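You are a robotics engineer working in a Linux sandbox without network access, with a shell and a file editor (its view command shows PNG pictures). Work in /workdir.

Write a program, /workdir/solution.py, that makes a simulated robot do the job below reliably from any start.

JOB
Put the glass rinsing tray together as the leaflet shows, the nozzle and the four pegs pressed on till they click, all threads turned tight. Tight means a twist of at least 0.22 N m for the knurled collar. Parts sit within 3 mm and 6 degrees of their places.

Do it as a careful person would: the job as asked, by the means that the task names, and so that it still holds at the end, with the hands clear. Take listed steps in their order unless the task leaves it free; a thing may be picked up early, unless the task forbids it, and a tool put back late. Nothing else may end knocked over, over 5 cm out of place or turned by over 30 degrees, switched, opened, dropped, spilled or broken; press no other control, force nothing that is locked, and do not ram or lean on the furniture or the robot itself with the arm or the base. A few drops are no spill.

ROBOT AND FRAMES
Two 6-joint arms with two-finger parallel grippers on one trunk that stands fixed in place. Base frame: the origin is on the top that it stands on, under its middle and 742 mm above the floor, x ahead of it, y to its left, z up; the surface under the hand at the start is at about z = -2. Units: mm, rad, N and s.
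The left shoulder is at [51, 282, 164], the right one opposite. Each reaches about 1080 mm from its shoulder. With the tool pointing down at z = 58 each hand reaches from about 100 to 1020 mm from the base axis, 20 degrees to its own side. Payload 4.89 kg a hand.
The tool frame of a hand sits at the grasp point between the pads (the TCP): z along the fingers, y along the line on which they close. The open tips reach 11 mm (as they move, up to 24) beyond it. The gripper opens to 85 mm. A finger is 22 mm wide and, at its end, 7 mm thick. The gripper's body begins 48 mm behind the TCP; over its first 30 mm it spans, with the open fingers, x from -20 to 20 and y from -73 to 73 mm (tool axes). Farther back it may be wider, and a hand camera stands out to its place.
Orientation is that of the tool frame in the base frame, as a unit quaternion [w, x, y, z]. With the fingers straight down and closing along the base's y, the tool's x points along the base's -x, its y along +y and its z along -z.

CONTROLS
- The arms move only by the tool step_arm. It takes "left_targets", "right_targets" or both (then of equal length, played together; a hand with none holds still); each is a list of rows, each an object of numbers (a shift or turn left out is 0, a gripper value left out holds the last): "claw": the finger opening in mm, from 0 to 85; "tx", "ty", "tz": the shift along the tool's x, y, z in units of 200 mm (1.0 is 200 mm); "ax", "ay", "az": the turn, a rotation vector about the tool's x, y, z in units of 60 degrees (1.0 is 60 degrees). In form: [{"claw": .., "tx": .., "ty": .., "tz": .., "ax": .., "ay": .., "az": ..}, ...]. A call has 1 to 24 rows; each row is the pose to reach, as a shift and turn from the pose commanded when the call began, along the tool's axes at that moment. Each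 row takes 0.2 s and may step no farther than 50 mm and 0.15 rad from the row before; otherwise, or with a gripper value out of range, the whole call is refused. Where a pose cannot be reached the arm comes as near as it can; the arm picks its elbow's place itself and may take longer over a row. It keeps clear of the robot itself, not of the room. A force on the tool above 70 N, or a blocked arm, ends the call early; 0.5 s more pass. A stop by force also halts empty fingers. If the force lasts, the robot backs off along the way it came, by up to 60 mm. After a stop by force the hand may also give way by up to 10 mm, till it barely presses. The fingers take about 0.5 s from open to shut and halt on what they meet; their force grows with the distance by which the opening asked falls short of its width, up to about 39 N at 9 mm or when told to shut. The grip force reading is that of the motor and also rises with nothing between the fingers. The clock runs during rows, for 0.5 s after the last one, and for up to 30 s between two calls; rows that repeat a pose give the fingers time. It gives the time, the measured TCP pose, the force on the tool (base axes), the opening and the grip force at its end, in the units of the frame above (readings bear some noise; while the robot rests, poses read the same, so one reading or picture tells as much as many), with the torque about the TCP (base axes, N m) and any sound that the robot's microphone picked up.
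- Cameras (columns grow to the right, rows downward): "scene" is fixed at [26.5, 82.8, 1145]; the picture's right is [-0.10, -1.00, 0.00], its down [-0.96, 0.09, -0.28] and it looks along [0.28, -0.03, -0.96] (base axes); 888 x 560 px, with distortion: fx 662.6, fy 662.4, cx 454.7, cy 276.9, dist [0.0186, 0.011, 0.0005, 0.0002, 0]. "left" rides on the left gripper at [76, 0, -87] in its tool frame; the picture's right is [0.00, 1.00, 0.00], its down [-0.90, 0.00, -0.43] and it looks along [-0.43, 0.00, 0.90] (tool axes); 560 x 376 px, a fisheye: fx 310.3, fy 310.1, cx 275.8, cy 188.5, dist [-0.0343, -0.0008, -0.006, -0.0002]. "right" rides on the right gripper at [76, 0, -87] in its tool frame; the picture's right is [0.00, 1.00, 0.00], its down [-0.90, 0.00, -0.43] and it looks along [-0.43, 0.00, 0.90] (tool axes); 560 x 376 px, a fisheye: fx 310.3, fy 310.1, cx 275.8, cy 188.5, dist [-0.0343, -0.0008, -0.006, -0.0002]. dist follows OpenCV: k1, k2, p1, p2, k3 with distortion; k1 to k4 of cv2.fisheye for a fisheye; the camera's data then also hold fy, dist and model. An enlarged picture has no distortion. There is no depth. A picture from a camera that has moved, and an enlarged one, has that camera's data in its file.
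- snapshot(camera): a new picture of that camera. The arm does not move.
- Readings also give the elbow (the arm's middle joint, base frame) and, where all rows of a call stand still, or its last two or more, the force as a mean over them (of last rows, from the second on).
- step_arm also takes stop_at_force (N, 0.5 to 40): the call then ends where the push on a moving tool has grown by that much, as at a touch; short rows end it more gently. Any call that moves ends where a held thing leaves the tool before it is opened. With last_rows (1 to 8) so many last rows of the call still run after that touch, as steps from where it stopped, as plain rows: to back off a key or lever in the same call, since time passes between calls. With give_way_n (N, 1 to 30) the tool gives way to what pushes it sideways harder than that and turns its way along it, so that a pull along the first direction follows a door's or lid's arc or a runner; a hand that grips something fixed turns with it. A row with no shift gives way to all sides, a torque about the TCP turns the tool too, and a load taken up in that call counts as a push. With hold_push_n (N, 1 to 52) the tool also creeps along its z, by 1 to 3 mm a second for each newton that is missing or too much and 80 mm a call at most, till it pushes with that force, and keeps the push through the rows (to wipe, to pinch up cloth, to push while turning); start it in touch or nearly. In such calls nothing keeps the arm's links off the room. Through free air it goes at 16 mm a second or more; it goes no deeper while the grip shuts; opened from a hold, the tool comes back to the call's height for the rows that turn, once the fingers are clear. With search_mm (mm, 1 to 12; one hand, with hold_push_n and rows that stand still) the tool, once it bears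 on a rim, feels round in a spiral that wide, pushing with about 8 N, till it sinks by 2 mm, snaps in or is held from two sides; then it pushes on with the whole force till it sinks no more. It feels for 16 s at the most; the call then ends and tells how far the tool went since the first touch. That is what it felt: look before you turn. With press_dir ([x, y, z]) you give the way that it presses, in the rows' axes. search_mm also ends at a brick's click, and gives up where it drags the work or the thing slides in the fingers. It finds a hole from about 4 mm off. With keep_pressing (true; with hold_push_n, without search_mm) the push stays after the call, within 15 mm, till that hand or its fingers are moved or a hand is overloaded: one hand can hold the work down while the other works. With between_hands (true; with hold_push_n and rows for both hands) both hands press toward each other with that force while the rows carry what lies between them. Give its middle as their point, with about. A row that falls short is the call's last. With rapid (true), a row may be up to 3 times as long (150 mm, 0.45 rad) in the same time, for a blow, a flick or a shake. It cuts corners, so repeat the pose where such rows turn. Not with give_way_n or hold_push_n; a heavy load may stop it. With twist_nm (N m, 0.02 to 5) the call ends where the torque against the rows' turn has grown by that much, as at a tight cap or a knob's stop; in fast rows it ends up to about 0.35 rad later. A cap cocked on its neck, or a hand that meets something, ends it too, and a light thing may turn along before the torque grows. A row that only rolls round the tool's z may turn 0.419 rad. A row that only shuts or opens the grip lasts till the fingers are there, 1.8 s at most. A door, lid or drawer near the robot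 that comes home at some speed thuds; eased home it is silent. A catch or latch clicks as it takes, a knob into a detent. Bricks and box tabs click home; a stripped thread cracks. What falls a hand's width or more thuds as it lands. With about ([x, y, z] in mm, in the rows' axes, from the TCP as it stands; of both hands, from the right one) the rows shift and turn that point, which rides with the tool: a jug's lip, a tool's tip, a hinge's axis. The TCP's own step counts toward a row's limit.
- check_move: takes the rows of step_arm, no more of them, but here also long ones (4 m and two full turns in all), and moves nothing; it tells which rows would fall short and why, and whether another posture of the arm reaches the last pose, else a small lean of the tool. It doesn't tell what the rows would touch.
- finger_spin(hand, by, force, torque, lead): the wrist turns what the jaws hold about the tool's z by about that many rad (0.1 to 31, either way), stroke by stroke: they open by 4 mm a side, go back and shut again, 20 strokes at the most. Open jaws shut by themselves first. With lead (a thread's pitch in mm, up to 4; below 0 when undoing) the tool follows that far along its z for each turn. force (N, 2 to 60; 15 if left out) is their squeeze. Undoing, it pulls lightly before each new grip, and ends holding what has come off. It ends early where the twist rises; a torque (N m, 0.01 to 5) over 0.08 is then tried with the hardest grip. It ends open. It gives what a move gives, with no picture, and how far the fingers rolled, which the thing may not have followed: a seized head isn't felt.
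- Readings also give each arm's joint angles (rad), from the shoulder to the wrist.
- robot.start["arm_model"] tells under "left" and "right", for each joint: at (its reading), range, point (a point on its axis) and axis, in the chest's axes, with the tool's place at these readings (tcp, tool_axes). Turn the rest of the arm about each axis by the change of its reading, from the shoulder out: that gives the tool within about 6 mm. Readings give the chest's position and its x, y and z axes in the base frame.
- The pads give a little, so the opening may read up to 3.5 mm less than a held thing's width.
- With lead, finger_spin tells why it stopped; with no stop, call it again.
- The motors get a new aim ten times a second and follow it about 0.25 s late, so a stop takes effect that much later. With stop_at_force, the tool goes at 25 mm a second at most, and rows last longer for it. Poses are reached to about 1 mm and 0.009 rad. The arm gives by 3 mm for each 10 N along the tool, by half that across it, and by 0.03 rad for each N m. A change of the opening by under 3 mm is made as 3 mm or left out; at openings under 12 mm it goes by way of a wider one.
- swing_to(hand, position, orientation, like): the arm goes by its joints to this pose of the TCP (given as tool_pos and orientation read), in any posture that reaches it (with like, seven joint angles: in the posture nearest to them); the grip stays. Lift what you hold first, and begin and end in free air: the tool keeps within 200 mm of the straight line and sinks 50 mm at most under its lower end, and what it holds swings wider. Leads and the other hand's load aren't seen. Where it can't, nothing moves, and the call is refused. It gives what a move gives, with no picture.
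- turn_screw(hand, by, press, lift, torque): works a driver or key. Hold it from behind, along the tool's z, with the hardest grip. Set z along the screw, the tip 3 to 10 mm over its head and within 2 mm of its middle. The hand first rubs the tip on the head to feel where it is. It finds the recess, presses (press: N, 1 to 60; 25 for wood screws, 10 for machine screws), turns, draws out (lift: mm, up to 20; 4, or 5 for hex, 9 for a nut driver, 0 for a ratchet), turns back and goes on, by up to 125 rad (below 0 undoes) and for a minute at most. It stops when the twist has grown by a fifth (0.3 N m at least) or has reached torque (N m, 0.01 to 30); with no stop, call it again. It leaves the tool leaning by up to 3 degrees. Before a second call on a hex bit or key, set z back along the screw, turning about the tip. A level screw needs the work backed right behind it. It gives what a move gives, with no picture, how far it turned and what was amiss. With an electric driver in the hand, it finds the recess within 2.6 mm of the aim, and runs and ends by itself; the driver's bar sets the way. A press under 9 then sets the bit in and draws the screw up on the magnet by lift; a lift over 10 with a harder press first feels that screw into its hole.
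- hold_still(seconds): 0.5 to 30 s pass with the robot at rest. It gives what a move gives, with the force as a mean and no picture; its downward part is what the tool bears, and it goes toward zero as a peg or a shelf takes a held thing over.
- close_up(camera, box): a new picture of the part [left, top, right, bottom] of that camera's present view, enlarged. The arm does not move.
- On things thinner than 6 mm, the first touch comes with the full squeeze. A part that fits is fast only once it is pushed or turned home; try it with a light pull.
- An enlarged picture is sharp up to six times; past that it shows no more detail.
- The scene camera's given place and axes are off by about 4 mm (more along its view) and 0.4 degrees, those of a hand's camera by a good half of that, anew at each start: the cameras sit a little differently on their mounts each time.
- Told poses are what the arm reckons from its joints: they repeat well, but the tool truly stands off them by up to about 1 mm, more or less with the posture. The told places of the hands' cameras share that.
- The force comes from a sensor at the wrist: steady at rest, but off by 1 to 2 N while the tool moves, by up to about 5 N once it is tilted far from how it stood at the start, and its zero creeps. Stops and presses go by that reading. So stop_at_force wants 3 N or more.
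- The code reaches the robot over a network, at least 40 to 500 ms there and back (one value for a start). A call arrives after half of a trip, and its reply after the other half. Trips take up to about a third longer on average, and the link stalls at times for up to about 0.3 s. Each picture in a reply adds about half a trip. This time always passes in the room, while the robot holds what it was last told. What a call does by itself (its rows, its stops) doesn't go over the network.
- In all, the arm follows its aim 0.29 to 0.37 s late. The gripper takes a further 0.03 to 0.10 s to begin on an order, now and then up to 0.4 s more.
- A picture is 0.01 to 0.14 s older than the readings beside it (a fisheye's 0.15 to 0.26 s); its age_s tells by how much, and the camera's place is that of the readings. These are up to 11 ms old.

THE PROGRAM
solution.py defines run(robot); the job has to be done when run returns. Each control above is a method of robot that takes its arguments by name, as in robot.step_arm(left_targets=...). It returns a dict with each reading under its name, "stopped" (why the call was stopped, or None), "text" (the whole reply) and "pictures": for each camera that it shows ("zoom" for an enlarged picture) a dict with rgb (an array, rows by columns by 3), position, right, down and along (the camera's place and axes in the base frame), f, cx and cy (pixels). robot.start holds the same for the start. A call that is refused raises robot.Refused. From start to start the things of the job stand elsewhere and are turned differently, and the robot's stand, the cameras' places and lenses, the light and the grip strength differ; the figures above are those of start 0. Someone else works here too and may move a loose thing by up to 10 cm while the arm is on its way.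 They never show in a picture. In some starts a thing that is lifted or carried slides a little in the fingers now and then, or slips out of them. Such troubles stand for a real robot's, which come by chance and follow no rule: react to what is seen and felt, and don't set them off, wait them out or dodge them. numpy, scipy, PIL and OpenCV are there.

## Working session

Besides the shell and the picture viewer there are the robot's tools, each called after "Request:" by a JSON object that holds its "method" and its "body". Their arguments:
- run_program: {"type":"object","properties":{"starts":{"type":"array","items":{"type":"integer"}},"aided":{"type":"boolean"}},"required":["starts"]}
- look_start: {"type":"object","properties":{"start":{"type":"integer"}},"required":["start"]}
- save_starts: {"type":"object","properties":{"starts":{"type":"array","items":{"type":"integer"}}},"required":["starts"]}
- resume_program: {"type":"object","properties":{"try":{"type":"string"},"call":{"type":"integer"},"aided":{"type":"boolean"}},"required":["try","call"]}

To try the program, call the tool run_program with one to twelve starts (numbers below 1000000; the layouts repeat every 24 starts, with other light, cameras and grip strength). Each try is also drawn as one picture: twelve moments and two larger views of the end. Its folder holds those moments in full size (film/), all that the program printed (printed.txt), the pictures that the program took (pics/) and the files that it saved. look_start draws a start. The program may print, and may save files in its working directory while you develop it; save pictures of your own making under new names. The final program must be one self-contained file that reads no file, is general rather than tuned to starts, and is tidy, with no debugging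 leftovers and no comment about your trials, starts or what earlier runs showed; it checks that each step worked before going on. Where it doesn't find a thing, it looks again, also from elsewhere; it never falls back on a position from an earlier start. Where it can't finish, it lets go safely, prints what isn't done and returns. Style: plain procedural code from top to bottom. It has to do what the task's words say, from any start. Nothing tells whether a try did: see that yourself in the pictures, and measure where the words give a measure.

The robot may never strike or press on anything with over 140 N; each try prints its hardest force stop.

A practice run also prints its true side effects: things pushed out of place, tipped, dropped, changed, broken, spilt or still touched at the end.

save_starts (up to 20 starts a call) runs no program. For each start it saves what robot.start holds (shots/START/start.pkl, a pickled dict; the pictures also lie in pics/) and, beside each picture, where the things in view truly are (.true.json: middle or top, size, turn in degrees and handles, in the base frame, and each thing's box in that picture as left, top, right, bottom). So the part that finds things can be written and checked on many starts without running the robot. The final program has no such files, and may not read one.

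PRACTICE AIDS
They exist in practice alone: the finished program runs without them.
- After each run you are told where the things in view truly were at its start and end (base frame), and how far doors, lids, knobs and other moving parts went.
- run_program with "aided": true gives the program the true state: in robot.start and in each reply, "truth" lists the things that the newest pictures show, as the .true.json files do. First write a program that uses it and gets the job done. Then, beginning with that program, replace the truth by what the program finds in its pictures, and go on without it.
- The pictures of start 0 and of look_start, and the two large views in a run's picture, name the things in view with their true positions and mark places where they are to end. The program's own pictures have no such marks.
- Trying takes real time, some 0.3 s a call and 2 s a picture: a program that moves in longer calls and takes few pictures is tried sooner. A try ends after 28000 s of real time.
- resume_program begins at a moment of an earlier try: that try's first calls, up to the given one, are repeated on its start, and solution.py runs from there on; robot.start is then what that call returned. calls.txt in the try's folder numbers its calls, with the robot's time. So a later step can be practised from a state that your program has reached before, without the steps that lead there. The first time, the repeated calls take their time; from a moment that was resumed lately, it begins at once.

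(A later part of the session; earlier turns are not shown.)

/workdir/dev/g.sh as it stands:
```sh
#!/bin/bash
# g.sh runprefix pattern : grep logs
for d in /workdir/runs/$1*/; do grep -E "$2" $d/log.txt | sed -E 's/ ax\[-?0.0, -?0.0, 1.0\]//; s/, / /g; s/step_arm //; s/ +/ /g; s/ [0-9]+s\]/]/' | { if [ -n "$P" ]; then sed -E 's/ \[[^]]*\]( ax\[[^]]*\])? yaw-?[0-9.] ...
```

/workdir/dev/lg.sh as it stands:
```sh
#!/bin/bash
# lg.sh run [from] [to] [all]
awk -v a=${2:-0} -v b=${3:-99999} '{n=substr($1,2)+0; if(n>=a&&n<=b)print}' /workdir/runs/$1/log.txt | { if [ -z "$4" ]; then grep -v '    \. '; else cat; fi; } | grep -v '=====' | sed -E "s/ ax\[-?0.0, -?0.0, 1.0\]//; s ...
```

Request:
{"method": "run_program", "body": {"starts": [48,51,54,73,74,77], "aided": true}}

```text
start 48: the program ran to its end; ended at 4265 s after 1771 calls; force stops 2, the hardest at 203 N; side effects: none; picture: runs/022_start48/film.png
truly, at the start (base frame, mm): rinser pan middle [234.0, 74.0, 20.0], turned 100.0 degrees; drain strainer middle [445.0, 154.0, 3.0], turned 168.0 degrees; valve stem middle [383.0, -284.0, 35.0], turned -113.0 degrees; red seal middle [390.0, 9.0, -3.0], turned 113.0 degrees; black rinser star middle [166.0, -185.0, 0.0], turned 112.0 degrees; drip grid middle [320.0, 331.0, 16.0], turned 89.0 degrees; drip grid middle [414.0, 491.0, 16.0], turned -66.0 degrees; knurled collar middle [270.0, -372.0, 5.0], turned 179.0 degrees; spray nozzle middle [187.0, 385.0, 3.0], turned 19.0 degrees; blue glass peg middle [564.0, -325.0, 3.0], turned 17.0 degrees; blue glass peg middle [459.0, -256.0, 3.0], turned 21.0 degrees; blue glass peg middle [517.0, -381.0, 3.0], turned -176.0 degrees; blue glass peg middle [396.0, -171.0, 3.0], turned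 53.0 degrees; leaflet middle [594.0, 160.0, 125.0], turned -80.0 degrees; stem holder middle [383.0, -284.0, 4.0], turned -113.0 degrees
truly, at the end (base frame, mm): rinser pan middle [229.0, 75.0, 20.0], turned 101.0 degrees; drain strainer middle [232.0, 61.0, 15.0], turned -178.0 degrees; red seal middle [211.0, 170.0, 31.0], turned 115.0 degrees; black rinser star middle [211.0, 170.0, 58.0], turned 159.0 degrees; drip grid middle [233.0, 60.0, 28.0], turned 101.0 degrees; drip grid middle [249.0, -30.0, 28.0], turned -79.0 degrees; knurled collar middle [211.0, 170.0, 29.0], turned 66.0 degrees; spray nozzle middle [211.0, 170.0, 77.0], turned -3.0 degrees; blue glass peg middle [296.0, -22.0, 68.0], turned 114.0 degrees; blue glass peg middle [202.0, -40.0, 68.0], turned 28.0 degrees; blue glass peg middle [279.0, 69.0, 68.0], turned -92.0 degrees; blue glass peg middle [184.0, 52.0, 68.0], turned -79.0 degrees
At the stem: the stem has slipped
At the strainer: the arm stopped on its way: None
At the collar: the arm stopped on its way: None
At the collar: no hand can bring the collar
At the collar: the collar was not found
At the collar: the collar was not found
At the grid: the arm stopped on its way: None
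At the peg: the arm stopped on its way: None
At the peg: the arm stopped on its way: None
At the peg: the peg has slipped
The tray is put together.

start 51: the program ran to its end; ended at 2210 s after 1113 calls; force stops 0; side effects: none; picture: runs/022_start51/film.png
truly, at the start (base frame, mm): rinser pan middle [293.0, -25.0, 18.0], turned -97.0 degrees; drain strainer middle [441.0, -91.0, 1.0], turned -46.0 degrees; valve stem middle [284.0, -485.0, 33.0], turned -122.0 degrees; red seal middle [428.0, -241.0, -5.0], turned 101.0 degrees; black rinser star middle [287.0, -309.0, -2.0], turned 180.0 degrees; drip grid middle [295.0, 197.0, 14.0], turned -98.0 degrees; drip grid middle [343.0, 378.0, 14.0], turned 82.0 degrees; knurled collar middle [186.0, -423.0, 3.0], turned 54.0 degrees; spray nozzle middle [399.0, 288.0, 1.0], turned 24.0 degrees; blue glass peg middle [448.0, -17.0, 1.0], turned -2.0 degrees; blue glass peg middle [412.0, -344.0, 1.0], turned 124.0 degrees; blue glass peg middle [397.0, -509.0, 1.0], turned -70.0 degrees; blue glass peg middle [162.0, -268.0, 1.0], turned 19.0 degrees; leaflet middle [605.0, -3.0, 124.0], turned -92.0 degrees; stem holder middle [284.0, -485.0, 2.0], turned -122.0 degrees
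truly, at the end (base frame, mm): rinser pan middle [292.0, -25.0, 18.0], turned -97.0 degrees; drain strainer middle [295.0, -10.0, 13.0], turned -38.0 degrees; red seal middle [280.0, -120.0, 29.0], turned 99.0 degrees; black rinser star middle [280.0, -119.0, 57.0], turned -157.0 degrees; drip grid middle [305.0, 83.0, 26.0], turned -97.0 degrees; drip grid middle [295.0, -9.0, 26.0], turned 83.0 degrees; knurled collar middle [280.0, -120.0, 27.0], turned -36.0 degrees; spray nozzle middle [280.0, -119.0, 75.0], turned -84.0 degrees; blue glass peg middle [341.0, -16.0, 67.0], turned 133.0 degrees; blue glass peg middle [258.0, 88.0, 67.0], turned 143.0 degrees; blue glass peg middle [353.0, 76.0, 66.0], turned 146.0 degrees; blue glass peg middle [247.0, -4.0, 67.0], turned 125.0 degrees
At the stem: the stem has slipped
At the seal: the arm stopped on its way: None
At the collar: the arm stopped on its way: None
At the collar: the collar is no longer where it was
At the nozzle: the nozzle has slipped
At the grid: the arm stopped on its way: None
At the peg: the arm stopped on its way: None
At the peg: the arm stopped on its way: None
At the peg: the arm stopped on its way: None
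The tray is put together.

start 54: the program ran to its end; ended at 1930 s after 841 calls; force stops 0; side effects: none; picture: runs/022_start54/film.png
truly, at the start (base frame, mm): rinser pan middle [247.0, 82.0, 21.0], turned 174.0 degrees; drain strainer middle [441.0, 310.0, 4.0], turned -110.0 degrees; valve stem middle [412.0, -189.0, 36.0], turned -96.0 degrees; red seal middle [167.0, -322.0, -2.0], turned -32.0 degrees; black rinser star middle [84.0, -146.0, 0.0], turned -54.0 degrees; drip grid middle [311.0, 263.0, 16.0], turned -81.0 degrees; drip grid middle [339.0, 536.0, 16.0], turned 168.0 degrees; knurled collar middle [596.0, -166.0, 6.0], turned -141.0 degrees; spray nozzle middle [498.0, 493.0, 4.0], turned 45.0 degrees; blue glass peg middle [426.0, -283.0, 3.0], turned -128.0 degrees; blue glass peg middle [445.0, -61.0, 3.0], turned 165.0 degrees; blue glass peg middle [281.0, -114.0, 3.0], turned -80.0 degrees; blue glass peg middle [328.0, -369.0, 3.0], turned -91.0 degrees; leaflet middle [610.0, 178.0, 126.0], turned -99.0 degrees; stem holder middle [412.0, -189.0, 4.0], turned -96.0 degrees
truly, at the end (base frame, mm): 
At the stem: the arm stopped on its way: None
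At the strainer: the arm stopped on its way: None
At the seal: the seal has slipped
At the collar: the collar has slipped
At the collar: the collar was not found
At the collar: the collar was not found
At the collar: the collar is no longer where it was
At the collar: the collar is no longer where it was
Not done: collar, star, nozzle, grid, grid, peg, peg, peg, peg

start 73: the program ran to its end; ended at 1946 s after 1056 calls; force stops 0; side effects: none; picture: runs/022_start73/film.png
truly, at the start (base frame, mm): rinser pan middle [235.0, -132.0, 26.0], turned 165.0 degrees; drain strainer middle [438.0, 319.0, 9.0], turned -90.0 degrees; valve stem middle [353.0, -511.0, 41.0], turned -74.0 degrees; red seal middle [457.0, -491.0, 3.0], turned 134.0 degrees; black rinser star middle [300.0, -346.0, 5.0], turned -140.0 degrees; drip grid middle [245.0, 202.0, 21.0], turned -87.0 degrees; drip grid middle [262.0, 401.0, 21.0], turned 167.0 degrees; knurled collar middle [521.0, -538.0, 11.0], turned 134.0 degrees; spray nozzle middle [417.0, 243.0, 9.0], turned 85.0 degrees; blue glass peg middle [152.0, -319.0, 8.0], turned 16.0 degrees; blue glass peg middle [486.0, -317.0, 8.0], turned 168.0 degrees; blue glass peg middle [420.0, -311.0, 8.0], turned 160.0 degrees; blue glass peg middle [573.0, -450.0, 8.0], turned 172.0 degrees; stem holder middle [353.0, -511.0, 9.0], turned -74.0 degrees; leaflet middle [580.0, 8.0, 131.0], turned -88.0 degrees
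truly, at the end (base frame, mm): rinser pan middle [234.0, -133.0, 26.0], turned 165.0 degrees; drain strainer middle [249.0, -136.0, 21.0], turned -150.0 degrees; valve stem middle [141.0, -108.0, 47.0], turned 14.0 degrees; red seal middle [141.0, -109.0, 37.0], turned -151.0 degrees; black rinser star middle [141.0, -108.0, 64.0], turned 166.0 degrees; drip grid middle [339.0, -161.0, 33.0], turned 164.0 degrees; drip grid middle [248.0, -137.0, 33.0], turned -15.0 degrees; knurled collar middle [141.0, -108.0, 35.0], turned -153.0 degrees; spray nozzle middle [141.0, -108.0, 82.0], turned 20.0 degrees; blue glass peg middle [236.0, -183.0, 74.0], turned 1.0 degrees; blue glass peg middle [326.0, -207.0, 74.0], turned 153.0 degrees; blue glass peg middle [261.0, -90.0, 74.0], turned -167.0 degrees; blue glass peg middle [351.0, -114.0, 74.0], turned 47.0 degrees
At the seal: the arm stopped on its way: None
At the star: the arm stopped on its way: None
At the nozzle: the arm stopped on its way: None
At the grid: the grid has slipped
At the grid: the arm stopped on its way: stopped in row 6 (left hand): the held thing left the tool; the commanded pose is now the measured one
At the grid: the arm stopped on its way: None
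At the peg: the arm stopped on its way: None
At the peg: the peg has slipped
At the peg: the peg has slipped
The tray is put together.

start 74: the program ran to its end; ended at 1796 s after 977 calls; force stops 0; side effects: none; picture: runs/022_start74/film.png
truly, at the start (base frame, mm): rinser pan middle [248.0, -12.0, 25.0], turned -85.0 degrees; drain strainer middle [428.0, 396.0, 8.0], turned 109.0 degrees; valve stem middle [218.0, -450.0, 40.0], turned -96.0 degrees; black rinser star middle [213.0, -277.0, 5.0], turned 167.0 degrees; drip grid middle [260.0, 239.0, 21.0], turned -106.0 degrees; drip grid middle [268.0, 423.0, 21.0], turned 54.0 degrees; knurled collar middle [301.0, -382.0, 10.0], turned 37.0 degrees; spray nozzle middle [380.0, -62.0, 8.0], turned 88.0 degrees; blue glass peg middle [494.0, -369.0, 8.0], turned -173.0 degrees; blue glass peg middle [468.0, -258.0, 8.0], turned 123.0 degrees; blue glass peg middle [438.0, -473.0, 8.0], turned 170.0 degrees; blue glass peg middle [369.0, -245.0, 8.0], turned -95.0 degrees; leaflet middle [532.0, 63.0, 130.0], turned -74.0 degrees
truly, at the end (base frame, mm): rinser pan middle [248.0, -13.0, 25.0], turned -85.0 degrees; drain strainer middle [246.0, 2.0, 20.0], turned 40.0 degrees; black rinser star middle [256.0, -108.0, 64.0], turned 154.0 degrees; drip grid middle [238.0, 95.0, 33.0], turned -85.0 degrees; drip grid middle [247.0, 1.0, 33.0], turned -85.0 degrees; knurled collar middle [256.0, -109.0, 34.0], turned 92.0 degrees; spray nozzle middle [256.0, -108.0, 82.0], turned 70.0 degrees; blue glass peg middle [286.0, 99.0, 74.0], turned 87.0 degrees; blue glass peg middle [198.0, -2.0, 73.0], turned -81.0 degrees; blue glass peg middle [190.0, 90.0, 73.0], turned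 -100.0 degrees; blue glass peg middle [294.0, 7.0, 73.0], turned -71.0 degrees
At the seal: the seal has slipped
At the collar: the arm stopped on its way: None
At the grid: the arm stopped on its way: None
At the grid: the arm stopped on its way: None
At the peg: the peg has slipped
At the peg: the arm stopped on its way: None
The tray is put together.

start 77: the program ran to its end; ended at 1905 s after 1002 calls; force stops 0; side effects: none; picture: runs/022_start77/film.png
truly, at the start (base frame, mm): rinser pan middle [258.0, 49.0, 22.0], turned -15.0 degrees; drain strainer middle [470.0, 115.0, 5.0], turned -15.0 degrees; valve stem middle [410.0, -438.0, 37.0], turned -100.0 degrees; red seal middle [169.0, -109.0, -1.0], turned 139.0 degrees; black rinser star middle [349.0, -184.0, 2.0], turned 25.0 degrees; drip grid middle [310.0, 251.0, 18.0], turned -81.0 degrees; drip grid middle [315.0, 421.0, 18.0], turned 41.0 degrees; knurled collar middle [542.0, -283.0, 7.0], turned -84.0 degrees; spray nozzle middle [449.0, 386.0, 5.0], turned 165.0 degrees; blue glass peg middle [360.0, -313.0, 5.0], turned 42.0 degrees; blue glass peg middle [225.0, -237.0, 5.0], turned 32.0 degrees; blue glass peg middle [470.0, -283.0, 5.0], turned -137.0 degrees; blue glass peg middle [520.0, -412.0, 5.0], turned 22.0 degrees; leaflet middle [618.0, -9.0, 127.0], turned -88.0 degrees; stem holder middle [410.0, -438.0, 6.0], turned -100.0 degrees
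truly, at the end (base frame, mm): rinser pan middle [257.0, 48.0, 22.0], turned -15.0 degrees; drain strainer middle [243.0, 51.0, 17.0], turned -45.0 degrees; valve stem middle [349.0, 23.0, 43.0], turned -34.0 degrees; red seal middle [349.0, 23.0, 33.0], turned -150.0 degrees; black rinser star middle [350.0, 23.0, 61.0], turned 42.0 degrees; drip grid middle [153.0, 76.0, 30.0], turned 165.0 degrees; drip grid middle [243.0, 51.0, 30.0], turned -15.0 degrees; knurled collar middle [350.0, 23.0, 31.0], turned -60.0 degrees; spray nozzle middle [349.0, 23.0, 79.0], turned 102.0 degrees; blue glass peg middle [140.0, 30.0, 71.0], turned -151.0 degrees; blue glass peg middle [231.0, 5.0, 71.0], turned 98.0 degrees; blue glass peg middle [165.0, 122.0, 70.0], turned 105.0 degrees; blue glass peg middle [256.0, 99.0, 71.0], turned 149.0 degrees
At the stem: the arm stopped on its way: None
At the seal: the arm stopped on its way: None
At the star: the arm stopped on its way: None
At the grid: the grid has slipped
At the peg: the arm stopped on its way: None
At the peg: the arm stopped on its way: None
At the peg: the peg has slipped
At the peg: the peg has slipped
At the peg: the arm stopped on its way: None
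At the peg: the arm stopped on its way: None
The tray is put together.
```

```bash
cd /workdir && grep -n '   ! ' runs/022_start48/log.txt | grep -v 'changed by\|twist\|None |' | cut -c1-330 | head; W=200 dev/g.sh 022_start48 'collar' | grep -E 'TEST|examined|found|TROUBLE|plan' | cut -c1-190
```

```text
125:[175 v48 244s]    ! stopped in row 19 (left hand): the force on the tool passed its limit at 70 N (the readings are from after the stop); the commanded pose is now the measured one | 
128:[176 v48 247s]    ! stopped in row 5 (left hand): the force on the tool passed its limit at 203 N (the readings are from after the stop); the commanded pose is now the measured one | the left tool went since the first touch: [-2.1, 1.1, -0.5]
887:[1294 v291 3605s]    ! stopped in row 21 (left hand): the torque grew by the amount asked; the commanded pose is now the measured one | 
1096:[1503 v332 3968s]    ! stopped in row 5 (right hand): it sank and bears again, or is held from two sides; the commanded pose is now the measured one | the right tool went since the first touch: [0.0, 0.4, -3.8]
1177:[1582 v346 4100s]    ! stopped in row 5 (right hand): it sank and bears again, or is held from two sides; the commanded pose is now the measured one | the right tool went since the first touch: [0.2, 0.2, -3.2]
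48 [70 v22] found collar [270.75 -370.04 -1.42] yaw0.0 0.82 F ERR [0.7 2.0 6.1] tilt 0 yaw 179.0
48 [116 v36] found collar [270.75 -370.71 -7.36] yaw0.0 0.79 F ERR [0.7 1.3 0.1] tilt 0 yaw 179.0
48 [299 v69] plan collar 4.4 left [0.0 -0.25 0.9 0.65 1.57 0.0] [0.0 0.0 29.37] ax[0.0 0.0 -1.0] yaw120.0 42 60.0
48 [317 v72] TEST DROP collar [317.21 -37.93 170.14] ax[0.0 -0.006 1.0] yaw14.7
48 [317 v72] TROUBLE collar the arm stopped on its way: None
48 [336 v76] examined collar [238.04 55.19 26.24] 3 [0 T 0.36 30 T 0.09]
48 [351 v79] examined collar [307.73 175.96 13.64] 3 [0 T 0.21 90 T 0.07 30 T 0.07 0 F 0.06]
48 [368 v83] examined collar [237.21 57.72 9.05] 3 [0 T 0.25 30 T 0.1]
48 [382 v86] examined collar [330.14 51.73 13.64] 3 [90 T 0.09 90 F 0.05 0 T 0.05 30 T 0.03]
48 [401 v90] examined collar [235.29 56.86 24.51] 3 [0 T 0.55 90 T 0.36 90 F 0.28 120 T 0.09]
48 [401 v90] found collar [236.42 63.22 -7.77] ax[-0.047 -0.083 0.995] yaw-0.5 0.55 T ERR [-193.2 -367.8 -8.3] tilt 90 yaw -60.0
48 [401 v90] plan collar inf
48 [401 v90] plan collar inf
48 [401 v90] plan collar inf
48 [401 v90] plan collar inf
48 [401 v90] TROUBLE collar no hand can bring the collar
48 [417 v94] examined collar [235.65 61.06 13.7] 3 [0 T 0.35 30 T 0.11]
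48 [430 v97] examined collar [149.96 105.89 51.82] 3 [30 T 0.27 0 T 0.21]
48 [448 v101] examined collar [233.0 60.18 5.99] 3 [0 T 0.4 30 T 0.15]
48 [466 v105] examined collar [234.24 59.6 7.6] 3 [0 T 0.48 30 T 0.28 90 T 0.2 150 T 0.13]
48 [479 v108] examined collar [165.57 -72.43 35.41] 3 [90 F 0.22 90 T 0.16 30 T 0.16 0 T 0.15]
48 [563 v133] examined collar [231.91 64.36 8.38] 3 [0 T 0.33 90 F 0.24 90 T 0.2 120 T 0.15]
48 [575 v136] examined collar [417.33 434.28 38.46] 3 [90 F 0.43 90 T 0.41 0 F 0.34 0 T 0.3]
48 [589 v139] examined collar [138.52 128.7 13.64] 3 [0 T 0.26 90 T 0.18 90 F 0.0 150 T -0.13]
48 [602 v142] examined collar [206.43 242.02 51.61] 3 [0 T 0.2 30 T 0.18]
48 [615 v145] examined collar [335.08 21.65 21.49] 3 [90 T 0.17 30 T 0.09 90 F 0.08 0 T 0.08]
48 [628 v148] examined collar [345.54 -18.67 23.11] 3 [90 F 0.28 90 T 0.13 0 T 0.12 30 T 0.04]
48 [628 v148] TROUBLE collar the collar was not found
48 [646 v152] examined collar [231.97 63.74 7.96] 3 [30 T 0.25 90 F 0.22 0 T 0.21 120 T 0.2]
48 [659 v155] examined collar [130.1 129.92 45.46] 3 [0 T 0.25 30 T 0.16 90 T 0.01 90 F -0.1]
48 [677 v159] examined collar [236.53 52.48 30.38] 3 [0 T 0.28 30 T 0.27 90 T 0.17 90 F 0.16]
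48 [696 v163] examined collar [234.66 60.77 15.43] 3 [0 T 0.33 90 F 0.25 90 T 0.2 30 T 0.11]
48 [711 v166] examined collar [138.44 114.49 59.25] 3 [30 T 0.19 0 T 0.08 90 T 0.01 60 T -0.08]
48 [793 v191] examined collar [237.2 58.72 6.14] 3 [0 T 0.37]
48 [806 v194] examined collar [427.22 429.18 12.33] 3 [90 F 0.49 90 T 0.45 0 F 0.35 30 T 0.32]
48 [820 v197] examined collar [340.87 5.9 27.54] 3 [90 T 0.25 90 F 0.07 0 T 0.06 30 T 0.06]
48 [832 v200] examined collar [375.67 274.9 34.26] 3 [0 T 0.15 90 F 0.09 30 T 0.09 90 T 0.02]
48 [845 v203] examined collar [406.61 332.95 41.43] 3 [0 T 0.24 90 T 0.11 90 F 0.08 30 T 0.06]
48 [861 v206] examined collar [324.58 79.95 52.05] 3 [90 T 0.36 30 T 0.33 0 T 0.31 60 T 0.19]
48 [861 v206] TROUBLE collar the collar was not found
48 [879 v210] examined collar [235.5 56.41 9.38] 3 [0 T 0.29 30 T 0.2]
48 [891 v213] examined collar [146.89 116.62 54.63] 3 [30 T 0.26 0 T 0.23 90 F 0.05 90 T 0.02]
48 [907 v217] examined collar [231.02 60.56 11.26] 3 [0 T 0.45 30 T 0.14]
48 [924 v221] examined collar [232.64 56.94 9.34] 3 [0 T 0.47 90 F 0.25 90 T 0.22 180 T 0.11]
48 [938 v224] examined collar [213.36 169.39 29.54] 3 [90 T 0.31 90 F 0.29 0 T 0.2 180 T 0.13]
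48 [1020 v249] examined collar [234.53 62.02 10.75] 3 [0 T 0.39 30 T 0.06]
48 [1034 v252] examined collar [174.39 237.2 36.96] 3 [30 T 0.35 0 T 0.28 90 F 0.1 90 T 0.03]
48 [1047 v255] examined collar [436.14 444.58 39.26] 3 [90 F 0.59 90 T 0.5 0 F 0.39 0 T 0.33]
48 [1047 v255] found collar [439.73 436.06 13.64] ax[-0.865 -0.501 0.0] yaw-149.9 0.59 F ERR [-0.1 -0.2 0.6] tilt 90 yaw -60.0
48 [1047 v255] plan collar inf
48 [1047 v255] plan collar inf
48 [1047 v255] plan collar 16.38 left [-0.6 -0.25 0.9 0.65 1.57 0.0] [-14.07 5.0 12.5] ax[1.0 -0.0 -0.0] yaw-90.0 25.0 43.0
48 [1090 v262] examined collar [235.17 60.83 17.01] 3 [0 T 0.3 30 T 0.1]
48 [1104 v265] examined collar [315.91 70.59 13.64] 3 [0 T 0.39 30 T 0.22 90 F 0.14 90 T 0.12]
48 [1122 v269] examined collar [241.17 58.62 35.52] 3 [90 T 0.72 0 T 0.31 90 F 0.22 30 T 0.15]
48 [1122 v269] found collar [335.08 74.52 47.82] ax[-0.973 -0.176 -0.148] yaw-36.4 0.72 T ERR [-108.1 -20.7 33.0] tilt 90 yaw 0.0
48 [1122 v269] plan collar 7.37 left [-0.6 -0.25 0.9 0.65 1.57 0.0] [-9.52 1.5 29.88] ax[0.757 -0.119 -0.643] yaw171.1 42 60.0
48 [1122 v269] plan collar 6.19 left [-0.6 -0.25 0.9 0.65 1.57 0.0] [-12.29 1.93 26.1] ax[0.902 -0.142 -0.407] yaw-8.9 42 60.0
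48 [1146 v275] examined collar [235.15 64.82 31.99] 3 [0 T 0.33 30 T 0.1]
48 [1159 v278] examined collar [430.3 92.96 13.64] 3 [90 F 0.65 0 F 0.38 180 F 0.15]
48 [1159 v278] found collar [430.5 105.85 13.64] ax[0.004 -1.0 0.0] yaw-89.8 0.65 F ERR [-0.5 0.3 0.6] tilt 90 yaw 0.0
48 [1159 v278] plan collar 5.29 right [-0.6 -0.25 0.9 0.65 1.57 0.0] [-5.01 0.0 32.05] ax[0.559 -0.0 -0.829] yaw180.0 42 60.0
48 [1159 v278] plan collar 4.81 left [-0.6 -0.25 0.9 0.65 1.57 0.0] [-6.97 0.0 31.13] ax[0.669 -0.0 -0.743] yaw180.0 42 60.0
48 [1202 v285] examined collar [470.61 -0.55 5.14] 3 [0 F 0.88 180 F 0.22 90 F 0.14]
48 [1202 v285] found collar [470.93 0.04 -7.36] yaw0.0 0.88 F ERR [-0.1 1.0 0.1] tilt 0 yaw 75.0
48 [1202 v285] plan collar 5.5 right [0.0 -0.25 0.9 0.65 1.57 0.0] [0.0 0.0 29.37] ax[0.0 0.0 -1.0] yaw-90.0 42 60.0
```

```bash
cd /workdir && W=200 dev/g.sh 022_start54 'collar' | grep -E 'TEST|examined|found|TROUBLE|plan|confirm' | cut -c1-190;  W=200 dev/g.sh 022_start51 'collar' | grep -E 'TEST|examined|found|TROUBLE|plan|confirm' | cut -c1-190
```

```text
54 [70 v22] found collar [595.75 -166.24 -2.1] yaw0.0 0.72 F ERR [-0.3 -0.2 4.4] tilt 0 yaw -141.0
54 [115 v36] found collar [597.39 -166.15 -6.48] yaw0.0 0.7 F ERR [1.4 -0.2 0.0] tilt 0 yaw -141.0
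54 [333 v76] plan collar 2.97 right [-0.6 -0.25 0.9 0.65 1.57 0.0] [0.0 0.0 29.37] ax[0.0 0.0 -1.0] yaw-165.0 42 60.0
54 [340 v78] confirm collar [597.55 -166.39 -6.48] yaw0.0 0.62 moved [0.16 -0.24 0.0] ERR [1.5 -0.4 0.0] tilt 0 yaw -141.0
54 [344 v79] confirm collar [597.11 -165.98 -6.48] yaw0.0 0.72 moved [-0.44 0.42 0.0] ERR [1.1 0.0 0.0] tilt 0 yaw -141.0
54 [349 v79] TEST DROP collar [597.3 -165.51 43.12] ax[-0.002 -0.0 1.0] yaw-0.0
54 [349 v79] TROUBLE collar the collar has slipped
54 [365 v83] examined collar [662.15 -124.11 6.02] 3 [180 F 0.42 0 F 0.35 90 F 0.11]
54 [378 v86] examined collar [438.79 -193.58 38.69] 3 [90 T 0.41 90 F 0.38 30 T 0.08 0 T 0.04]
54 [394 v90] examined collar [662.11 -124.23 6.02] 3 [180 F 0.43 0 F 0.38 90 F 0.1]
54 [406 v93] examined collar [444.19 -183.39 30.44] 3 [90 T 0.42 0 T 0.08 30 T 0.04 90 F -0.01]
54 [425 v97] examined collar [661.17 -123.49 6.02] 3 [180 F 0.47 0 F 0.34 90 F 0.09]
54 [437 v100] examined collar [438.7 -190.32 37.56] 3 [90 F 0.15 0 T 0.07 30 T 0.05 90 T 0.02]
54 [522 v125] examined collar [264.6 80.13 15.03] 3 [0 T 0.33 30 T 0.17]
54 [535 v128] examined collar [409.0 8.66 34.51] 3 [90 F 0.31 90 T 0.08 0 T 0.06 180 F 0.04]
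54 [547 v131] examined collar [660.89 -124.06 6.02] 3 [180 F 0.44 0 F 0.38 90 F 0.08]
54 [562 v134] examined collar [435.97 -197.71 36.25] 3 [0 T 0.09 90 F 0.08 30 T 0.08 90 T 0.02]
54 [563 v134] examined collar [107.02 376.59 6.02] 1 [0 F 0.4 0 T 0.27 30 T 0.23]
54 [576 v137] examined collar [414.44 78.85 47.66] 3 [90 F 0.16 90 T 0.14 180 F 0.07 150 T -0.09]
54 [576 v137] TROUBLE collar the collar was not found
54 [592 v141] examined collar [662.12 -124.0 6.02] 3 [180 F 0.42 0 F 0.36 90 F 0.13]
54 [604 v144] examined collar [440.93 -196.28 38.92] 3 [0 T 0.07 30 T 0.07 90 F 0.06 90 T 0.03]
54 [621 v148] examined collar [661.66 -124.2 6.02] 3 [180 F 0.45 0 F 0.38 90 F 0.1]
54 [638 v152] examined collar [660.98 -123.98 6.02] 3 [180 F 0.43 0 F 0.36 90 F 0.09]
54 [653 v155] examined collar [443.3 -182.6 39.48] 3 [90 T 0.25 90 F 0.14 0 T 0.06 180 F 0.01]
54 [736 v180] examined collar [424.07 129.72 31.61] 3 [90 F 0.36 90 T 0.3 60 T 0.22 180 F 0.2]
54 [751 v183] examined collar [262.65 84.4 11.61] 3 [0 T 0.41 30 T 0.14]
54 [763 v186] examined collar [661.95 -124.18 6.02] 3 [180 F 0.43 0 F 0.36 90 F 0.09]
54 [775 v189] examined collar [89.58 4.26 21.96] 3 [90 T 0.15 60 T 0.13 30 T 0.12 120 T 0.11]
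54 [787 v192] examined collar [416.39 23.88 50.97] 3 [90 F 0.21 30 T 0.1 90 T 0.07 0 T 0.05]
54 [798 v195] examined collar [297.26 462.62 48.86] 3 [120 T 0.27 0 F 0.25 0 T 0.23 90 T 0.17]
54 [798 v195] TROUBLE collar the collar was not found
54 [815 v199] examined collar [661.7 -124.41 6.02] 3 [180 F 0.5 0 F 0.44 90 F 0.19]
54 [815 v199] found collar [661.26 -124.23 18.52] ax[-0.0 0.0 -1.0] yaw-9.1 0.5 F
54 [815 v199] plan collar inf
54 [815 v199] plan collar 10.43 right [-0.6 -0.25 0.9 0.65 1.57 0.0] [0.0 10.83 1.17] ax[-0.0 -0.819 0.574] yaw-90.0 42 60.0
54 [822 v201] confirm collar [661.81 -124.19 18.52] ax[-0.0 0.0 -1.0] yaw-7.7 0.57 moved [0.55 0.04 -0.0]
54 [826 v202] confirm collar [661.35 -124.07 18.52] ax[-0.0 0.0 -1.0] yaw-17.4 0.49 moved [-0.46 0.12 0.0]
54 [826 v202] TROUBLE collar the collar is no longer where it was
54 [827 v202] plan collar inf
54 [827 v202] plan collar 11.25 right [-0.6 -0.25 0.9 0.65 1.57 0.0] [0.0 7.54 -1.09] ax[-0.0 -0.695 0.719] yaw90.0 42 60.0
54 [834 v204] confirm collar [662.08 -124.25 18.52] ax[-0.0 0.0 -1.0] yaw-11.7 0.63 moved [0.26 -0.06 0.0]
54 [839 v205] confirm collar [661.5 -123.56 18.52] ax[-0.0 0.0 -1.0] yaw-10.4 0.44 moved [-0.58 0.68 0.0]
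54 [839 v205] TROUBLE collar the collar is no longer where it was
51 [70 v22] found collar [185.95 -423.57 -7.75] yaw0.0 0.81 F ERR [-0.0 -0.6 1.7] tilt 0 yaw 54.0
51 [115 v36] found collar [185.74 -422.46 -9.09] yaw0.0 0.82 F ERR [-0.3 0.5 0.4] tilt 0 yaw 54.0
51 [298 v69] plan collar 8.67 right [-0.6 -0.25 0.9 0.65 1.57 0.0] [7.82 0.0 30.82] ax[-0.707 0.0 -0.707] yaw180.0 42 60.0
51 [307 v71] confirm collar [185.71 -422.88 -9.09] yaw0.0 0.91 moved [-0.03 -0.41 0.0] ERR [-0.3 0.1 0.4] tilt 0 yaw 54.0
51 [311 v72] confirm collar [185.76 -422.42 -9.09] yaw0.0 0.82 moved [0.04 0.45 0.0] ERR [-0.2 0.6 0.4] tilt 0 yaw 54.0
51 [317 v72] TEST DROP collar [254.55 -365.12 64.68] ax[-0.017 0.001 1.0] yaw7.5
51 [317 v72] TROUBLE collar the arm stopped on its way: None
51 [333 v76] examined collar [294.93 -468.85 31.15] 3 [90 T 0.44 90 F 0.41 0 F 0.37 0 T 0.3]
51 [345 v79] examined collar [254.16 -526.6 11.91] 3 [90 F 0.6 90 T 0.51 0 F 0.41 180 F 0.33]
51 [345 v79] found collar [255.79 -539.39 11.91] ax[-0.04 0.999 0.0] yaw92.3 0.6 F ERR [0.3 0.1 -0.1] tilt 90 yaw 3.0
51 [345 v79] plan collar inf
51 [345 v79] plan collar inf
51 [345 v79] plan collar 16.5 right [-0.6 -0.25 0.9 0.65 1.57 0.0] [-16.37 1.53 12.5] ax[0.9 0.435 -0.0] yaw115.8 25.0 43.0
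51 [352 v81] confirm collar [256.12 -538.7 11.91] ax[-0.052 0.999 0.0] yaw93.0 0.63 moved [0.34 0.68 0.0] ERR [0.5 0.8 -0.1] tilt 90 yaw 3.0
51 [357 v82] confirm collar [254.46 -538.56 11.91] ax[-0.049 0.999 0.0] yaw92.8 0.37 moved [-1.67 0.14 0.0] ERR [-1.2 0.9 -0.1] tilt 90 yaw 3.0
51 [357 v82] TROUBLE collar the collar is no longer where it was
51 [358 v82] plan collar inf
51 [358 v82] plan collar inf
51 [358 v82] plan collar 17.27 right [-0.6 -0.25 0.9 0.65 1.57 0.0] [-16.37 1.53 12.5] ax[0.9 0.435 -0.0] yaw115.8 25.0 43.0
51 [365 v84] confirm collar [256.22 -539.18 11.91] ax[-0.061 0.998 0.0] yaw93.5 0.73 moved [0.1 -0.48 0.0] ERR [0.5 0.3 -0.1] tilt 90 yaw 3.0
51 [369 v85] confirm collar [255.48 -538.65 11.91] ax[-0.036 0.999 0.0] yaw92.0 0.61 moved [-0.75 0.53 0.0] ERR [0.0 0.8 -0.1] tilt 90 yaw 3.0
51 [400 v89] examined collar [558.36 -453.15 11.91] 3 [90 F 0.62 0 F 0.35 180 F 0.13]
51 [400 v89] found collar [553.24 -465.5 11.91] ax[0.013 1.0 0.0] yaw89.2 0.62 F ERR [0.4 -0.0 -0.1] tilt 90 yaw -1.0
51 [400 v89] plan collar 5.66 right [-0.6 -0.25 0.9 0.65 1.57 0.0] [-6.97 0.0 31.13] ax[0.669 -0.0 -0.743] yaw180.0 42 60.0
51 [400 v89] plan collar 4.66 right [-0.6 -0.25 0.9 0.65 1.57 0.0] [-6.97 0.0 31.13] ax[0.669 -0.0 -0.743] yaw180.0 42 60.0
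51 [407 v91] confirm collar [553.38 -465.25 11.91] ax[0.024 1.0 0.0] yaw88.7 0.61 moved [0.14 0.25 0.0] ERR [0.7 0.2 -0.1] tilt 90 yaw -1.0
51 [413 v92] confirm collar [552.55 -465.36 11.91] ax[0.015 1.0 0.0] yaw89.1 0.72 moved [-0.83 -0.11 0.0] ERR [-0.3 0.1 -0.1] tilt 90 yaw -1.0
51 [443 v96] examined collar [589.44 -320.04 3.41] 3 [0 F 0.87 180 F 0.21 90 F 0.11]
51 [443 v96] found collar [590.0 -320.05 -9.09] yaw0.0 0.87 F ERR [0.0 -0.0 0.4] tilt 0 yaw -69.0
51 [443 v96] plan collar 3.37 right [-0.6 -0.25 0.9 0.65 1.57 0.0] [0.0 0.0 29.37] ax[0.0 0.0 -1.0] yaw180.0 42 60.0
51 [450 v98] confirm collar [590.01 -319.48 -9.09] yaw0.0 0.81 moved [0.0 0.56 0.0] ERR [0.0 0.5 0.4] tilt 0 yaw -69.0
51 [454 v99] confirm collar [590.16 -319.78 -9.09] yaw0.0 0.92 moved [0.15 -0.29 0.0] ERR [0.2 0.2 0.4] tilt 0 yaw -69.0
```

```bash
cd /workdir && T=1 W=230 dev/lg.sh 022_start48 128 200 a | cut -c1-220
```

```text
[128 v39] confirm holder [382.86 -283.58 -7.36] yaw67.2 0.98 moved [0.46 0.21 0.0] ERR [-0.1 0.4 -0.4] tilt 0 yaw -113.0
[129 v39] . left 1 [382.6 -283.5 95.0] F [0.1 -0.7 0.9] T [0.09 0.01 0.01] w 30.0 0.0
[130 v39] . left 10 g8 [383.1 -283.8 49.3] F [-0.2 -0.3 1.4] T [0.04 -0.04 0.01] w 30.0 0.0
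[131 v39] . left 3 [383.1 -283.8 49.2] F [-0.3 -0.4 1.2] T [0.05 -0.01 0.01] w 12.0 41.8
[132 v39] . left 5 [383.0 -283.8 98.7] F [-0.5 -1.1 -0.5] T [0.16 -0.07 -0.02] w 18.5 0.1
[133 v39] . left 3 [383.0 -283.8 98.6] F [-0.5 -0.9 -0.3] T [0.13 -0.07 -0.01] w 0.0 33.2
[133 v39] TEST DROP stem [382.75 -283.47 48.04] ax[0.002 -0.001 1.0] yaw67.2
[133 v39] TROUBLE stem the stem has slipped
[134 v39] . left 13 g20 [383.1 -283.5 158.6] F [-0.2 0.1 0.1] T [-0.01 -0.02 -0.02] w 0.0 33.7
[135 v39] . left 20 [529.7 331.2 553.3] F [-0.3 -0.2 0.4] T [0.02 -0.04 -0.02] w 0.0 33.7
[136 v39] . left 7 [327.6 440.4 645.7] F [-0.1 -0.7 0.5] T [0.09 0.0 -0.02] w 0.0 33.8
[137 v39] . right 3 [327.8 -439.8 645.9] F [-1.0 0.5 -0.3] T [-0.07 -0.15 0.03] w 85.3 0.1
[138 v39] . right 12 [355.0 -308.1 323.2] F [-0.1 0.1 0.1] T [-0.02 -0.02 0.0] w 85.3 0.2
[141 v40] . right 3 [354.9 -308.0 323.3] F [-0.1 0.0 0.2] T [0.0 -0.02 0.0] w 85.3 0.0
[142 v40] . right 14 [364.4 -266.4 175.6] F [-0.3 -0.7 0.2] T [0.11 -0.03 0.05] w 85.3 0.1
[145 v41] . right 19 [402.4 -267.2 175.4] F [-0.7 0.1 0.7] T [0.0 -0.09 0.02] w 85.3 0.1
[148 v42] . right 20 [403.3 -266.2 174.9] F [0.4 0.3 0.1] T [-0.03 0.07 0.0] w 85.3 0.1
[149 v42] . right 14 [404.5 -265.0 175.3] F [-0.8 0.3 0.2] T [-0.04 -0.09 0.03] w 85.3 0.1
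[151 v43] examined stem [383.51 -282.57 29.14] 3 [0 F 0.88 0 T 0.82 90 T 0.1 120 T 0.1]
[151 v43] found stem [381.89 -283.55 -7.36] yaw147.6 0.88 F ERR [-1.1 0.4 -5.9] tilt 0 yaw -108.0
[151 v43] plan stem 3.59 left [-0.6 -0.25 0.9 0.65 1.57 0.0] [0.0 0.0 50.5] ax[0.0 0.0 -1.0] yaw-30.0 12 30.0
[152 v43] . right 17 [324.9 -440.9 645.7] F [-0.4 0.4 0.3] T [-0.06 -0.04 0.01] w 85.3 0.1
[153 v43] . left 3 [327.7 440.5 645.6] F [0.5 -0.9 0.4] T [0.13 0.06 0.0] w 85.3 0.0
[154 v43] . left 15 [226.4 88.1 263.0] F [0.3 -0.8 0.6] T [0.11 0.04 0.0] w 85.3 0.1
[156 v44] confirm pan [233.4 74.25 -7.22] yaw99.9 0.96 moved [0.16 -0.12 -0.17] ERR [-0.6 0.2 0.3] tilt 0 yaw 100.0
[157 v44] . left 11 [384.1 -270.7 271.8] F [-0.5 0.2 0.3] T [-0.03 -0.07 0.0] w 85.3 0.0
[159 v45] confirm stem [382.25 -285.45 -7.36] yaw147.6 0.79 moved [0.36 -1.9 0.0] ERR [-0.8 -1.5 -5.9] tilt 0 yaw -108.0
[160 v45] . left 3 [384.1 -270.3 272.2] F [-0.3 -0.1 0.4] T [0.01 -0.04 0.0] w 30.0 0.1
[161 v45] . left 6 [382.7 -285.1 98.2] F [-0.2 -0.4 0.7] T [0.06 -0.02 0.01] w 30.0 0.1
[163 v46] confirm stem [384.14 -287.42 -7.36] yaw147.6 0.69 moved [1.89 -1.97 0.0] ERR [1.1 -3.4 -5.9] tilt 0 yaw -108.0
[164 v46] . left 1 [383.7 -287.3 87.7] F [0.6 -0.2 0.6] T [0.02 0.1 0.0] w 30.0 0.1
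[165 v46] . left 9 g8 [385.1 -287.6 43.1] F [0.1 -0.1 0.8] T [0.02 0.02 0.01] w 30.0 0.1
[166 v46] . left 3 [385.1 -287.6 43.1] F [0.1 -0.3 0.8] T [0.05 0.05 0.0] w 12.0 41.5
[167 v46] . left 5 [385.0 -287.4 93.3] F [0.0 -0.6 0.0] T [0.08 0.0 -0.01] w 12.0 41.7
[168 v46] . left 20 [276.9 98.8 144.0] F [0.9 -0.3 0.6] T [0.04 0.13 0.01] w 12.0 41.8
[169 v46] . left 5 [217.2 168.6 101.8] F [0.3 -0.9 0.3] T [0.12 0.04 -0.01] w 12.0 41.4
[171 v47] confirm pan [233.54 74.25 -7.58] yaw99.8 0.82 moved [0.14 0.0 -0.36] ERR [-0.5 0.3 -0.1] tilt 0 yaw 100.0
[173 v48] held stem [216.58 168.43 51.44] ax[0.004 0.003 1.0] yaw174.8 0.52 ERR [2.7 -2.5 -5.1] tilt 0 yaw -81.0
[173 v48] slid stem [213.59 170.76 55.67] ax[0.017 -0.004 1.0] yaw174.8 0.75 [-3.78 0.18 4.23] [-0.14 0.83 0.0] ERR [0.2 -0.4 -0.8] tilt 0 yaw -81.0
[174 v48] . left 1 [219.6 167.2 85.2] F [-0.3 -0.7 0.1] T [0.09 -0.04 0.01] w 12.0 42.0
[175 v48] . left 20 g5 [219.7 166.5 53.9] F [-1.5 0.9 5.3] T [0.01 0.0 0.0] w 11.5 41.6
[175 v48] ! stopped in row 19 left hand: the force on the tool passed its limit at 70 N the readings are from after the stop | 
[175 v48] lowered stem [95.97 0.36 15.18]
[176 v48] . left 5 {'hold_push_n': 10 'search_mm': 4 'press_dir': [0.01646454509890634 -0.001020529654890888 0.9998639293793481]} [217.4 167.8 52.0] F [-4.5 2.5 3.4] T [0.17 0.28 0.0] w 11.5 42.5
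[176 v48] ! stopped in row 5 left hand: the force on the tool passed its limit at 203 N the readings are from after the stop | the left tool went since the first touch: [-2.1 1.1 -0.5]
[176 v48] felt stem [97.55 2.24 13.26]
[177 v48] . left 3 [217.2 168.1 53.0] F [0.9 -0.4 0.4] T [0.05 0.13 0.0] w 24.4 0.1
[178 v48] . left 7 [217.3 168.6 153.5] F [0.2 -0.8 -0.2] T [0.11 0.02 -0.01] w 24.4 0.1
[179 v48] . left 3 [216.9 168.3 153.0] F [0.6 -0.1 0.0] T [0.01 0.08 0.0] w 85.3 0.0
[180 v48] . left 5 [219.7 73.5 263.3] F [0.2 0.1 0.3] T [-0.02 0.04 0.0] w 85.3 0.0
[182 v49] confirm pan [232.44 75.3 -7.25] yaw100.3 0.95 moved [-1.11 1.05 0.33] ERR [-0.6 0.3 0.3] tilt 0 yaw 100.0
[184 v50] confirm stem [215.06 169.71 4.75] yaw175.3 0.85 moved [-0.28 -0.05 0.0] ERR [0.1 -0.3 0.3] tilt 0 yaw -90.0
[184 v50] BUILT stem [215.34 169.76 4.75] yaw100.3 ERR [0.3 -0.2 0.3] tilt 0 yaw -90.0
[184 v50] plan strainer 3.13 right [-0.6 -0.25 0.9 0.65 1.57 0.0] [0.0 0.0 35.0] ax[0.0 0.0 -1.0] yaw-135.0 12 30.0
[185 v50] . left 16 [326.9 441.6 644.6] F [0.4 -0.8 0.2] T [0.1 0.06 0.0] w 85.3 0.0
[186 v50] . right 3 [325.1 -440.7 645.6] F [-0.2 0.0 0.1] T [-0.02 -0.02 0.01] w 85.3 0.0
[187 v50] . right 19 [224.6 63.2 263.2] F [-0.2 -0.7 0.3] T [0.08 -0.02 0.02] w 85.3 0.1
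[189 v51] confirm pan [231.75 75.25 -7.75] yaw100.2 0.9 moved [-0.68 -0.05 -0.51] ERR [-1.2 0.2 -0.3] tilt 0 yaw 100.0
[190 v51] . right 6 [433.9 143.3 245.9] F [-0.4 -0.3 0.4] T [0.02 -0.03 0.0] w 85.3 0.0
[192 v52] confirm strainer [444.62 154.19 -7.36] yaw0.0 0.91 moved [-0.23 0.78 0.0] ERR [-0.4 0.2 0.1] tilt 0 yaw 168.0
[193 v52] . right 3 [433.9 143.3 245.7] F [-0.9 -0.2 0.2] T [0.01 -0.1 0.01] w 30.4 0.1
[194 v52] . right 4 [444.1 154.8 82.2] F [-0.4 0.2 0.6] T [-0.02 -0.05 0.03] w 30.4 0.1
[196 v53] confirm strainer [444.75 154.32 -7.36] yaw0.0 0.91 moved [0.13 0.13 0.0] ERR [-0.2 0.3 0.1] tilt 0 yaw 168.0
[197 v53] . right 1 [444.9 153.6 72.7] F [-0.4 -0.4 0.2] T [0.06 -0.05 0.02] w 30.4 0.0
[198 v53] . right 10 g8 [445.5 154.8 28.0] F [-0.3 0.1 0.5] T [-0.03 -0.02 0.03] w 30.4 0.1
[199 v53] . right 3 [445.4 154.9 27.9] F [-0.5 -0.1 0.3] T [0.0 -0.05 0.02] w 11.5 42.2
[200 v53] . right 5 [445.1 154.8 77.2] F [-0.2 0.0 -0.4] T [-0.01 -0.03 0.01] w 11.5 41.8
```

```bash
cd /workdir && grep -h -o 'passed its limit at [0-9]* N' runs/*/log.txt | sort | uniq -c; grep -l 'passed its limit' runs/*/log.txt runs/*/printed.txt runs/*/calls.txt 2>/dev/null; sed -n 174,178p runs/022_start48/calls.txt | cut -c1-200
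```

```text
      1 passed its limit at 203 N
      2 passed its limit at 70 N
      2 passed its limit at 76 N
runs/009_start44/log.txt
runs/017_start9/log.txt
runs/022_start48/log.txt
runs/009_start44/printed.txt
174 303.4 s step_arm
175 308.1 s step_arm
176 311.0 s step_arm
177 312.6 s step_arm
178 314.7 s step_arm
```

```bash
cd /workdir && for k in stem strainer seal collar star nozzle grid peg; do echo -n "$k lowered: "; cat runs/01[3-9]*/log.txt runs/02*/log.txt | grep "lowered $k" | sed -E 's/.*, ([-0-9.]+)\]$/\1/' | awk '{print int($1+0.5)}' | sort -n | uniq -c | awk '{printf "%s×%s ",$2,$1}'; echo; echo -n "   felt: "; cat runs/01[3-9]*/log.txt runs/02*/log.txt | grep "felt $k" | sed -E 's/.*, ([-0-9.]+)\]$/\1/' | awk '{print int($1+0.5)}' | sort -n | uniq -c | awk '{printf "%s×%s ",$2,$1}'; echo; done
```

```text
stem lowered: 11×4 12×15 13×5 15×1 17×1 30×4 31×4 32×2 33×2 34×1 
   felt: 10×2 11×6 12×3 13×2 15×1 
strainer lowered: 11×1 12×32 13×1 15×2 
   felt: 12×1 13×1 
seal lowered: 34×2 49×1 52×3 53×2 54×3 55×8 56×7 57×3 58×2 59×2 80×1 
   felt: 
collar lowered: 28×1 29×9 30×13 31×4 32×3 77×1 
   felt: 30×1 
star lowered: 58×5 59×21 60×4 83×1 
   felt: 
nozzle lowered: 79×4 80×8 81×13 82×1 85×2 88×1 
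   felt: 84×1 85×1 88×1 
grid lowered: 11×5 12×31 13×7 19×2 28×1 31×1 59×1 
   felt: 12×1 13×1 18×1 22×1 
peg lowered: 45×1 46×5 47×14 48×20 49×23 50×11 51×12 52×6 53×2 
   felt: 40×1 41×2 42×2 43×1 44×6 45×12 46×5 47×2 48×1 
```

```bash
cd /workdir && grep -B5 -A2 'passed its limit' runs/017_start9/log.txt | cut -c1-210; grep 'passed its limit' runs/009_start44/log.txt | cut -c1-150; W=120 dev/g.sh 02 'lowered (stem|collar|seal|star|nozzle|grid)|felt (stem|nozzle|grid)' | awk '{z=$NF+0; k=$5; if((k=="stem"&&z>14)||(k=="collar"&&z>31.6)||(k=="seal"&&z>65)||(k=="star"&&z>62)||(k=="nozzle"&&z>82)||(k=="grid"&&z>14)) print}'
```

```text
[266 v59 387s]    . step_arm right 1  [159.6, 2.2, 65.7] F [1.0, -2.0, 14.7] T [-0.01, 0.07, 0.03] w 16.4 0.0
[267 v59 388s]    . step_arm right 1  [159.9, 2.1, 65.6] F [1.4, 0.0, 18.1] T [0.14, 0.03, -0.08] w 16.4 0.2
[268 v59 390s]    . step_arm right 1  [159.9, 2.1, 65.5] F [0.4, -1.1, 23.9] T [0.08, 0.12, -0.08] w 16.7 1.0
[269 v59 392s]    . step_arm right 1  [159.9, 1.9, 65.4] F [-0.5, -2.4, 29.1] T [0.0, 0.16, -0.18] w 16.7 2.2
[270 v59 395s]    . step_arm right 1  [160.0, 1.5, 65.7] F [-0.8, -1.5, 3.0] T [-0.03, 0.09, 0.02] w 16.4 0.3
[270 v59 395s]    ! stopped in row 1 (right hand): the force on the tool passed its limit at 70 N (the readings are from after the stop); the commanded pose is now the measured one | 
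[271 v59 396s]    . step_arm right 1  [159.8, 1.9, 65.6] F [0.2, -1.4, 5.9] T [-0.04, 0.0, 0.01] w 16.4 0.0
[272 v59 399s]    . step_arm right 1  [160.0, 1.9, 65.6] F [-0.7, -3.2, 11.8] T [-0.04, 0.2, 0.03] w 16.4 0.1
[73 v22 92s]    ! stopped in row 11 (left hand): the force on the tool passed its limit at 76 N (the readings are from after the stop); the commanded 
48 [140 v41] lowered stem [97.15 -0.41 33.2]
50 [440 v85] lowered grid [-108.99 0.59 59.07]
60 [138 v41] lowered stem [96.5 -0.33 31.62]
60 [543 v108] lowered grid [-16.27 -0.6 31.03]
60 [544 v108] felt grid [-20.14 -0.24 21.5]
68 [139 v41] lowered stem [95.98 -0.4 32.3]
68 [140 v41] felt stem [94.48 3.81 15.24]
68 [148 v43] lowered stem [96.48 0.58 16.89]
69 [451 v91] lowered nozzle [96.01 0.08 84.53]
69 [452 v91] felt nozzle [95.38 -0.22 84.43]
69 [460 v93] lowered nozzle [95.53 0.02 84.72]
69 [461 v93] felt nozzle [95.36 -0.22 84.62]
69 [469 v95] lowered nozzle [95.93 0.08 87.59]
69 [470 v95] felt nozzle [95.71 -0.19 87.58]
48 [324 v79] lowered seal [96.53 -0.68 80.48]
54 [140 v41] lowered stem [95.48 0.15 33.7]
61 [270 v75] lowered stem [96.2 -0.36 32.79]
71 [192 v51] lowered stem [95.94 -0.47 30.46]
71 [385 v88] lowered collar [95.98 -0.33 76.78]
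71 [498 v98] lowered star [96.12 1.42 82.82]
48 [175 v48] lowered stem [95.97 0.36 15.18]
51 [702 v134] lowered grid [-107.56 0.31 28.13]
74 [671 v138] lowered grid [-14.63 0.72 18.8]
```

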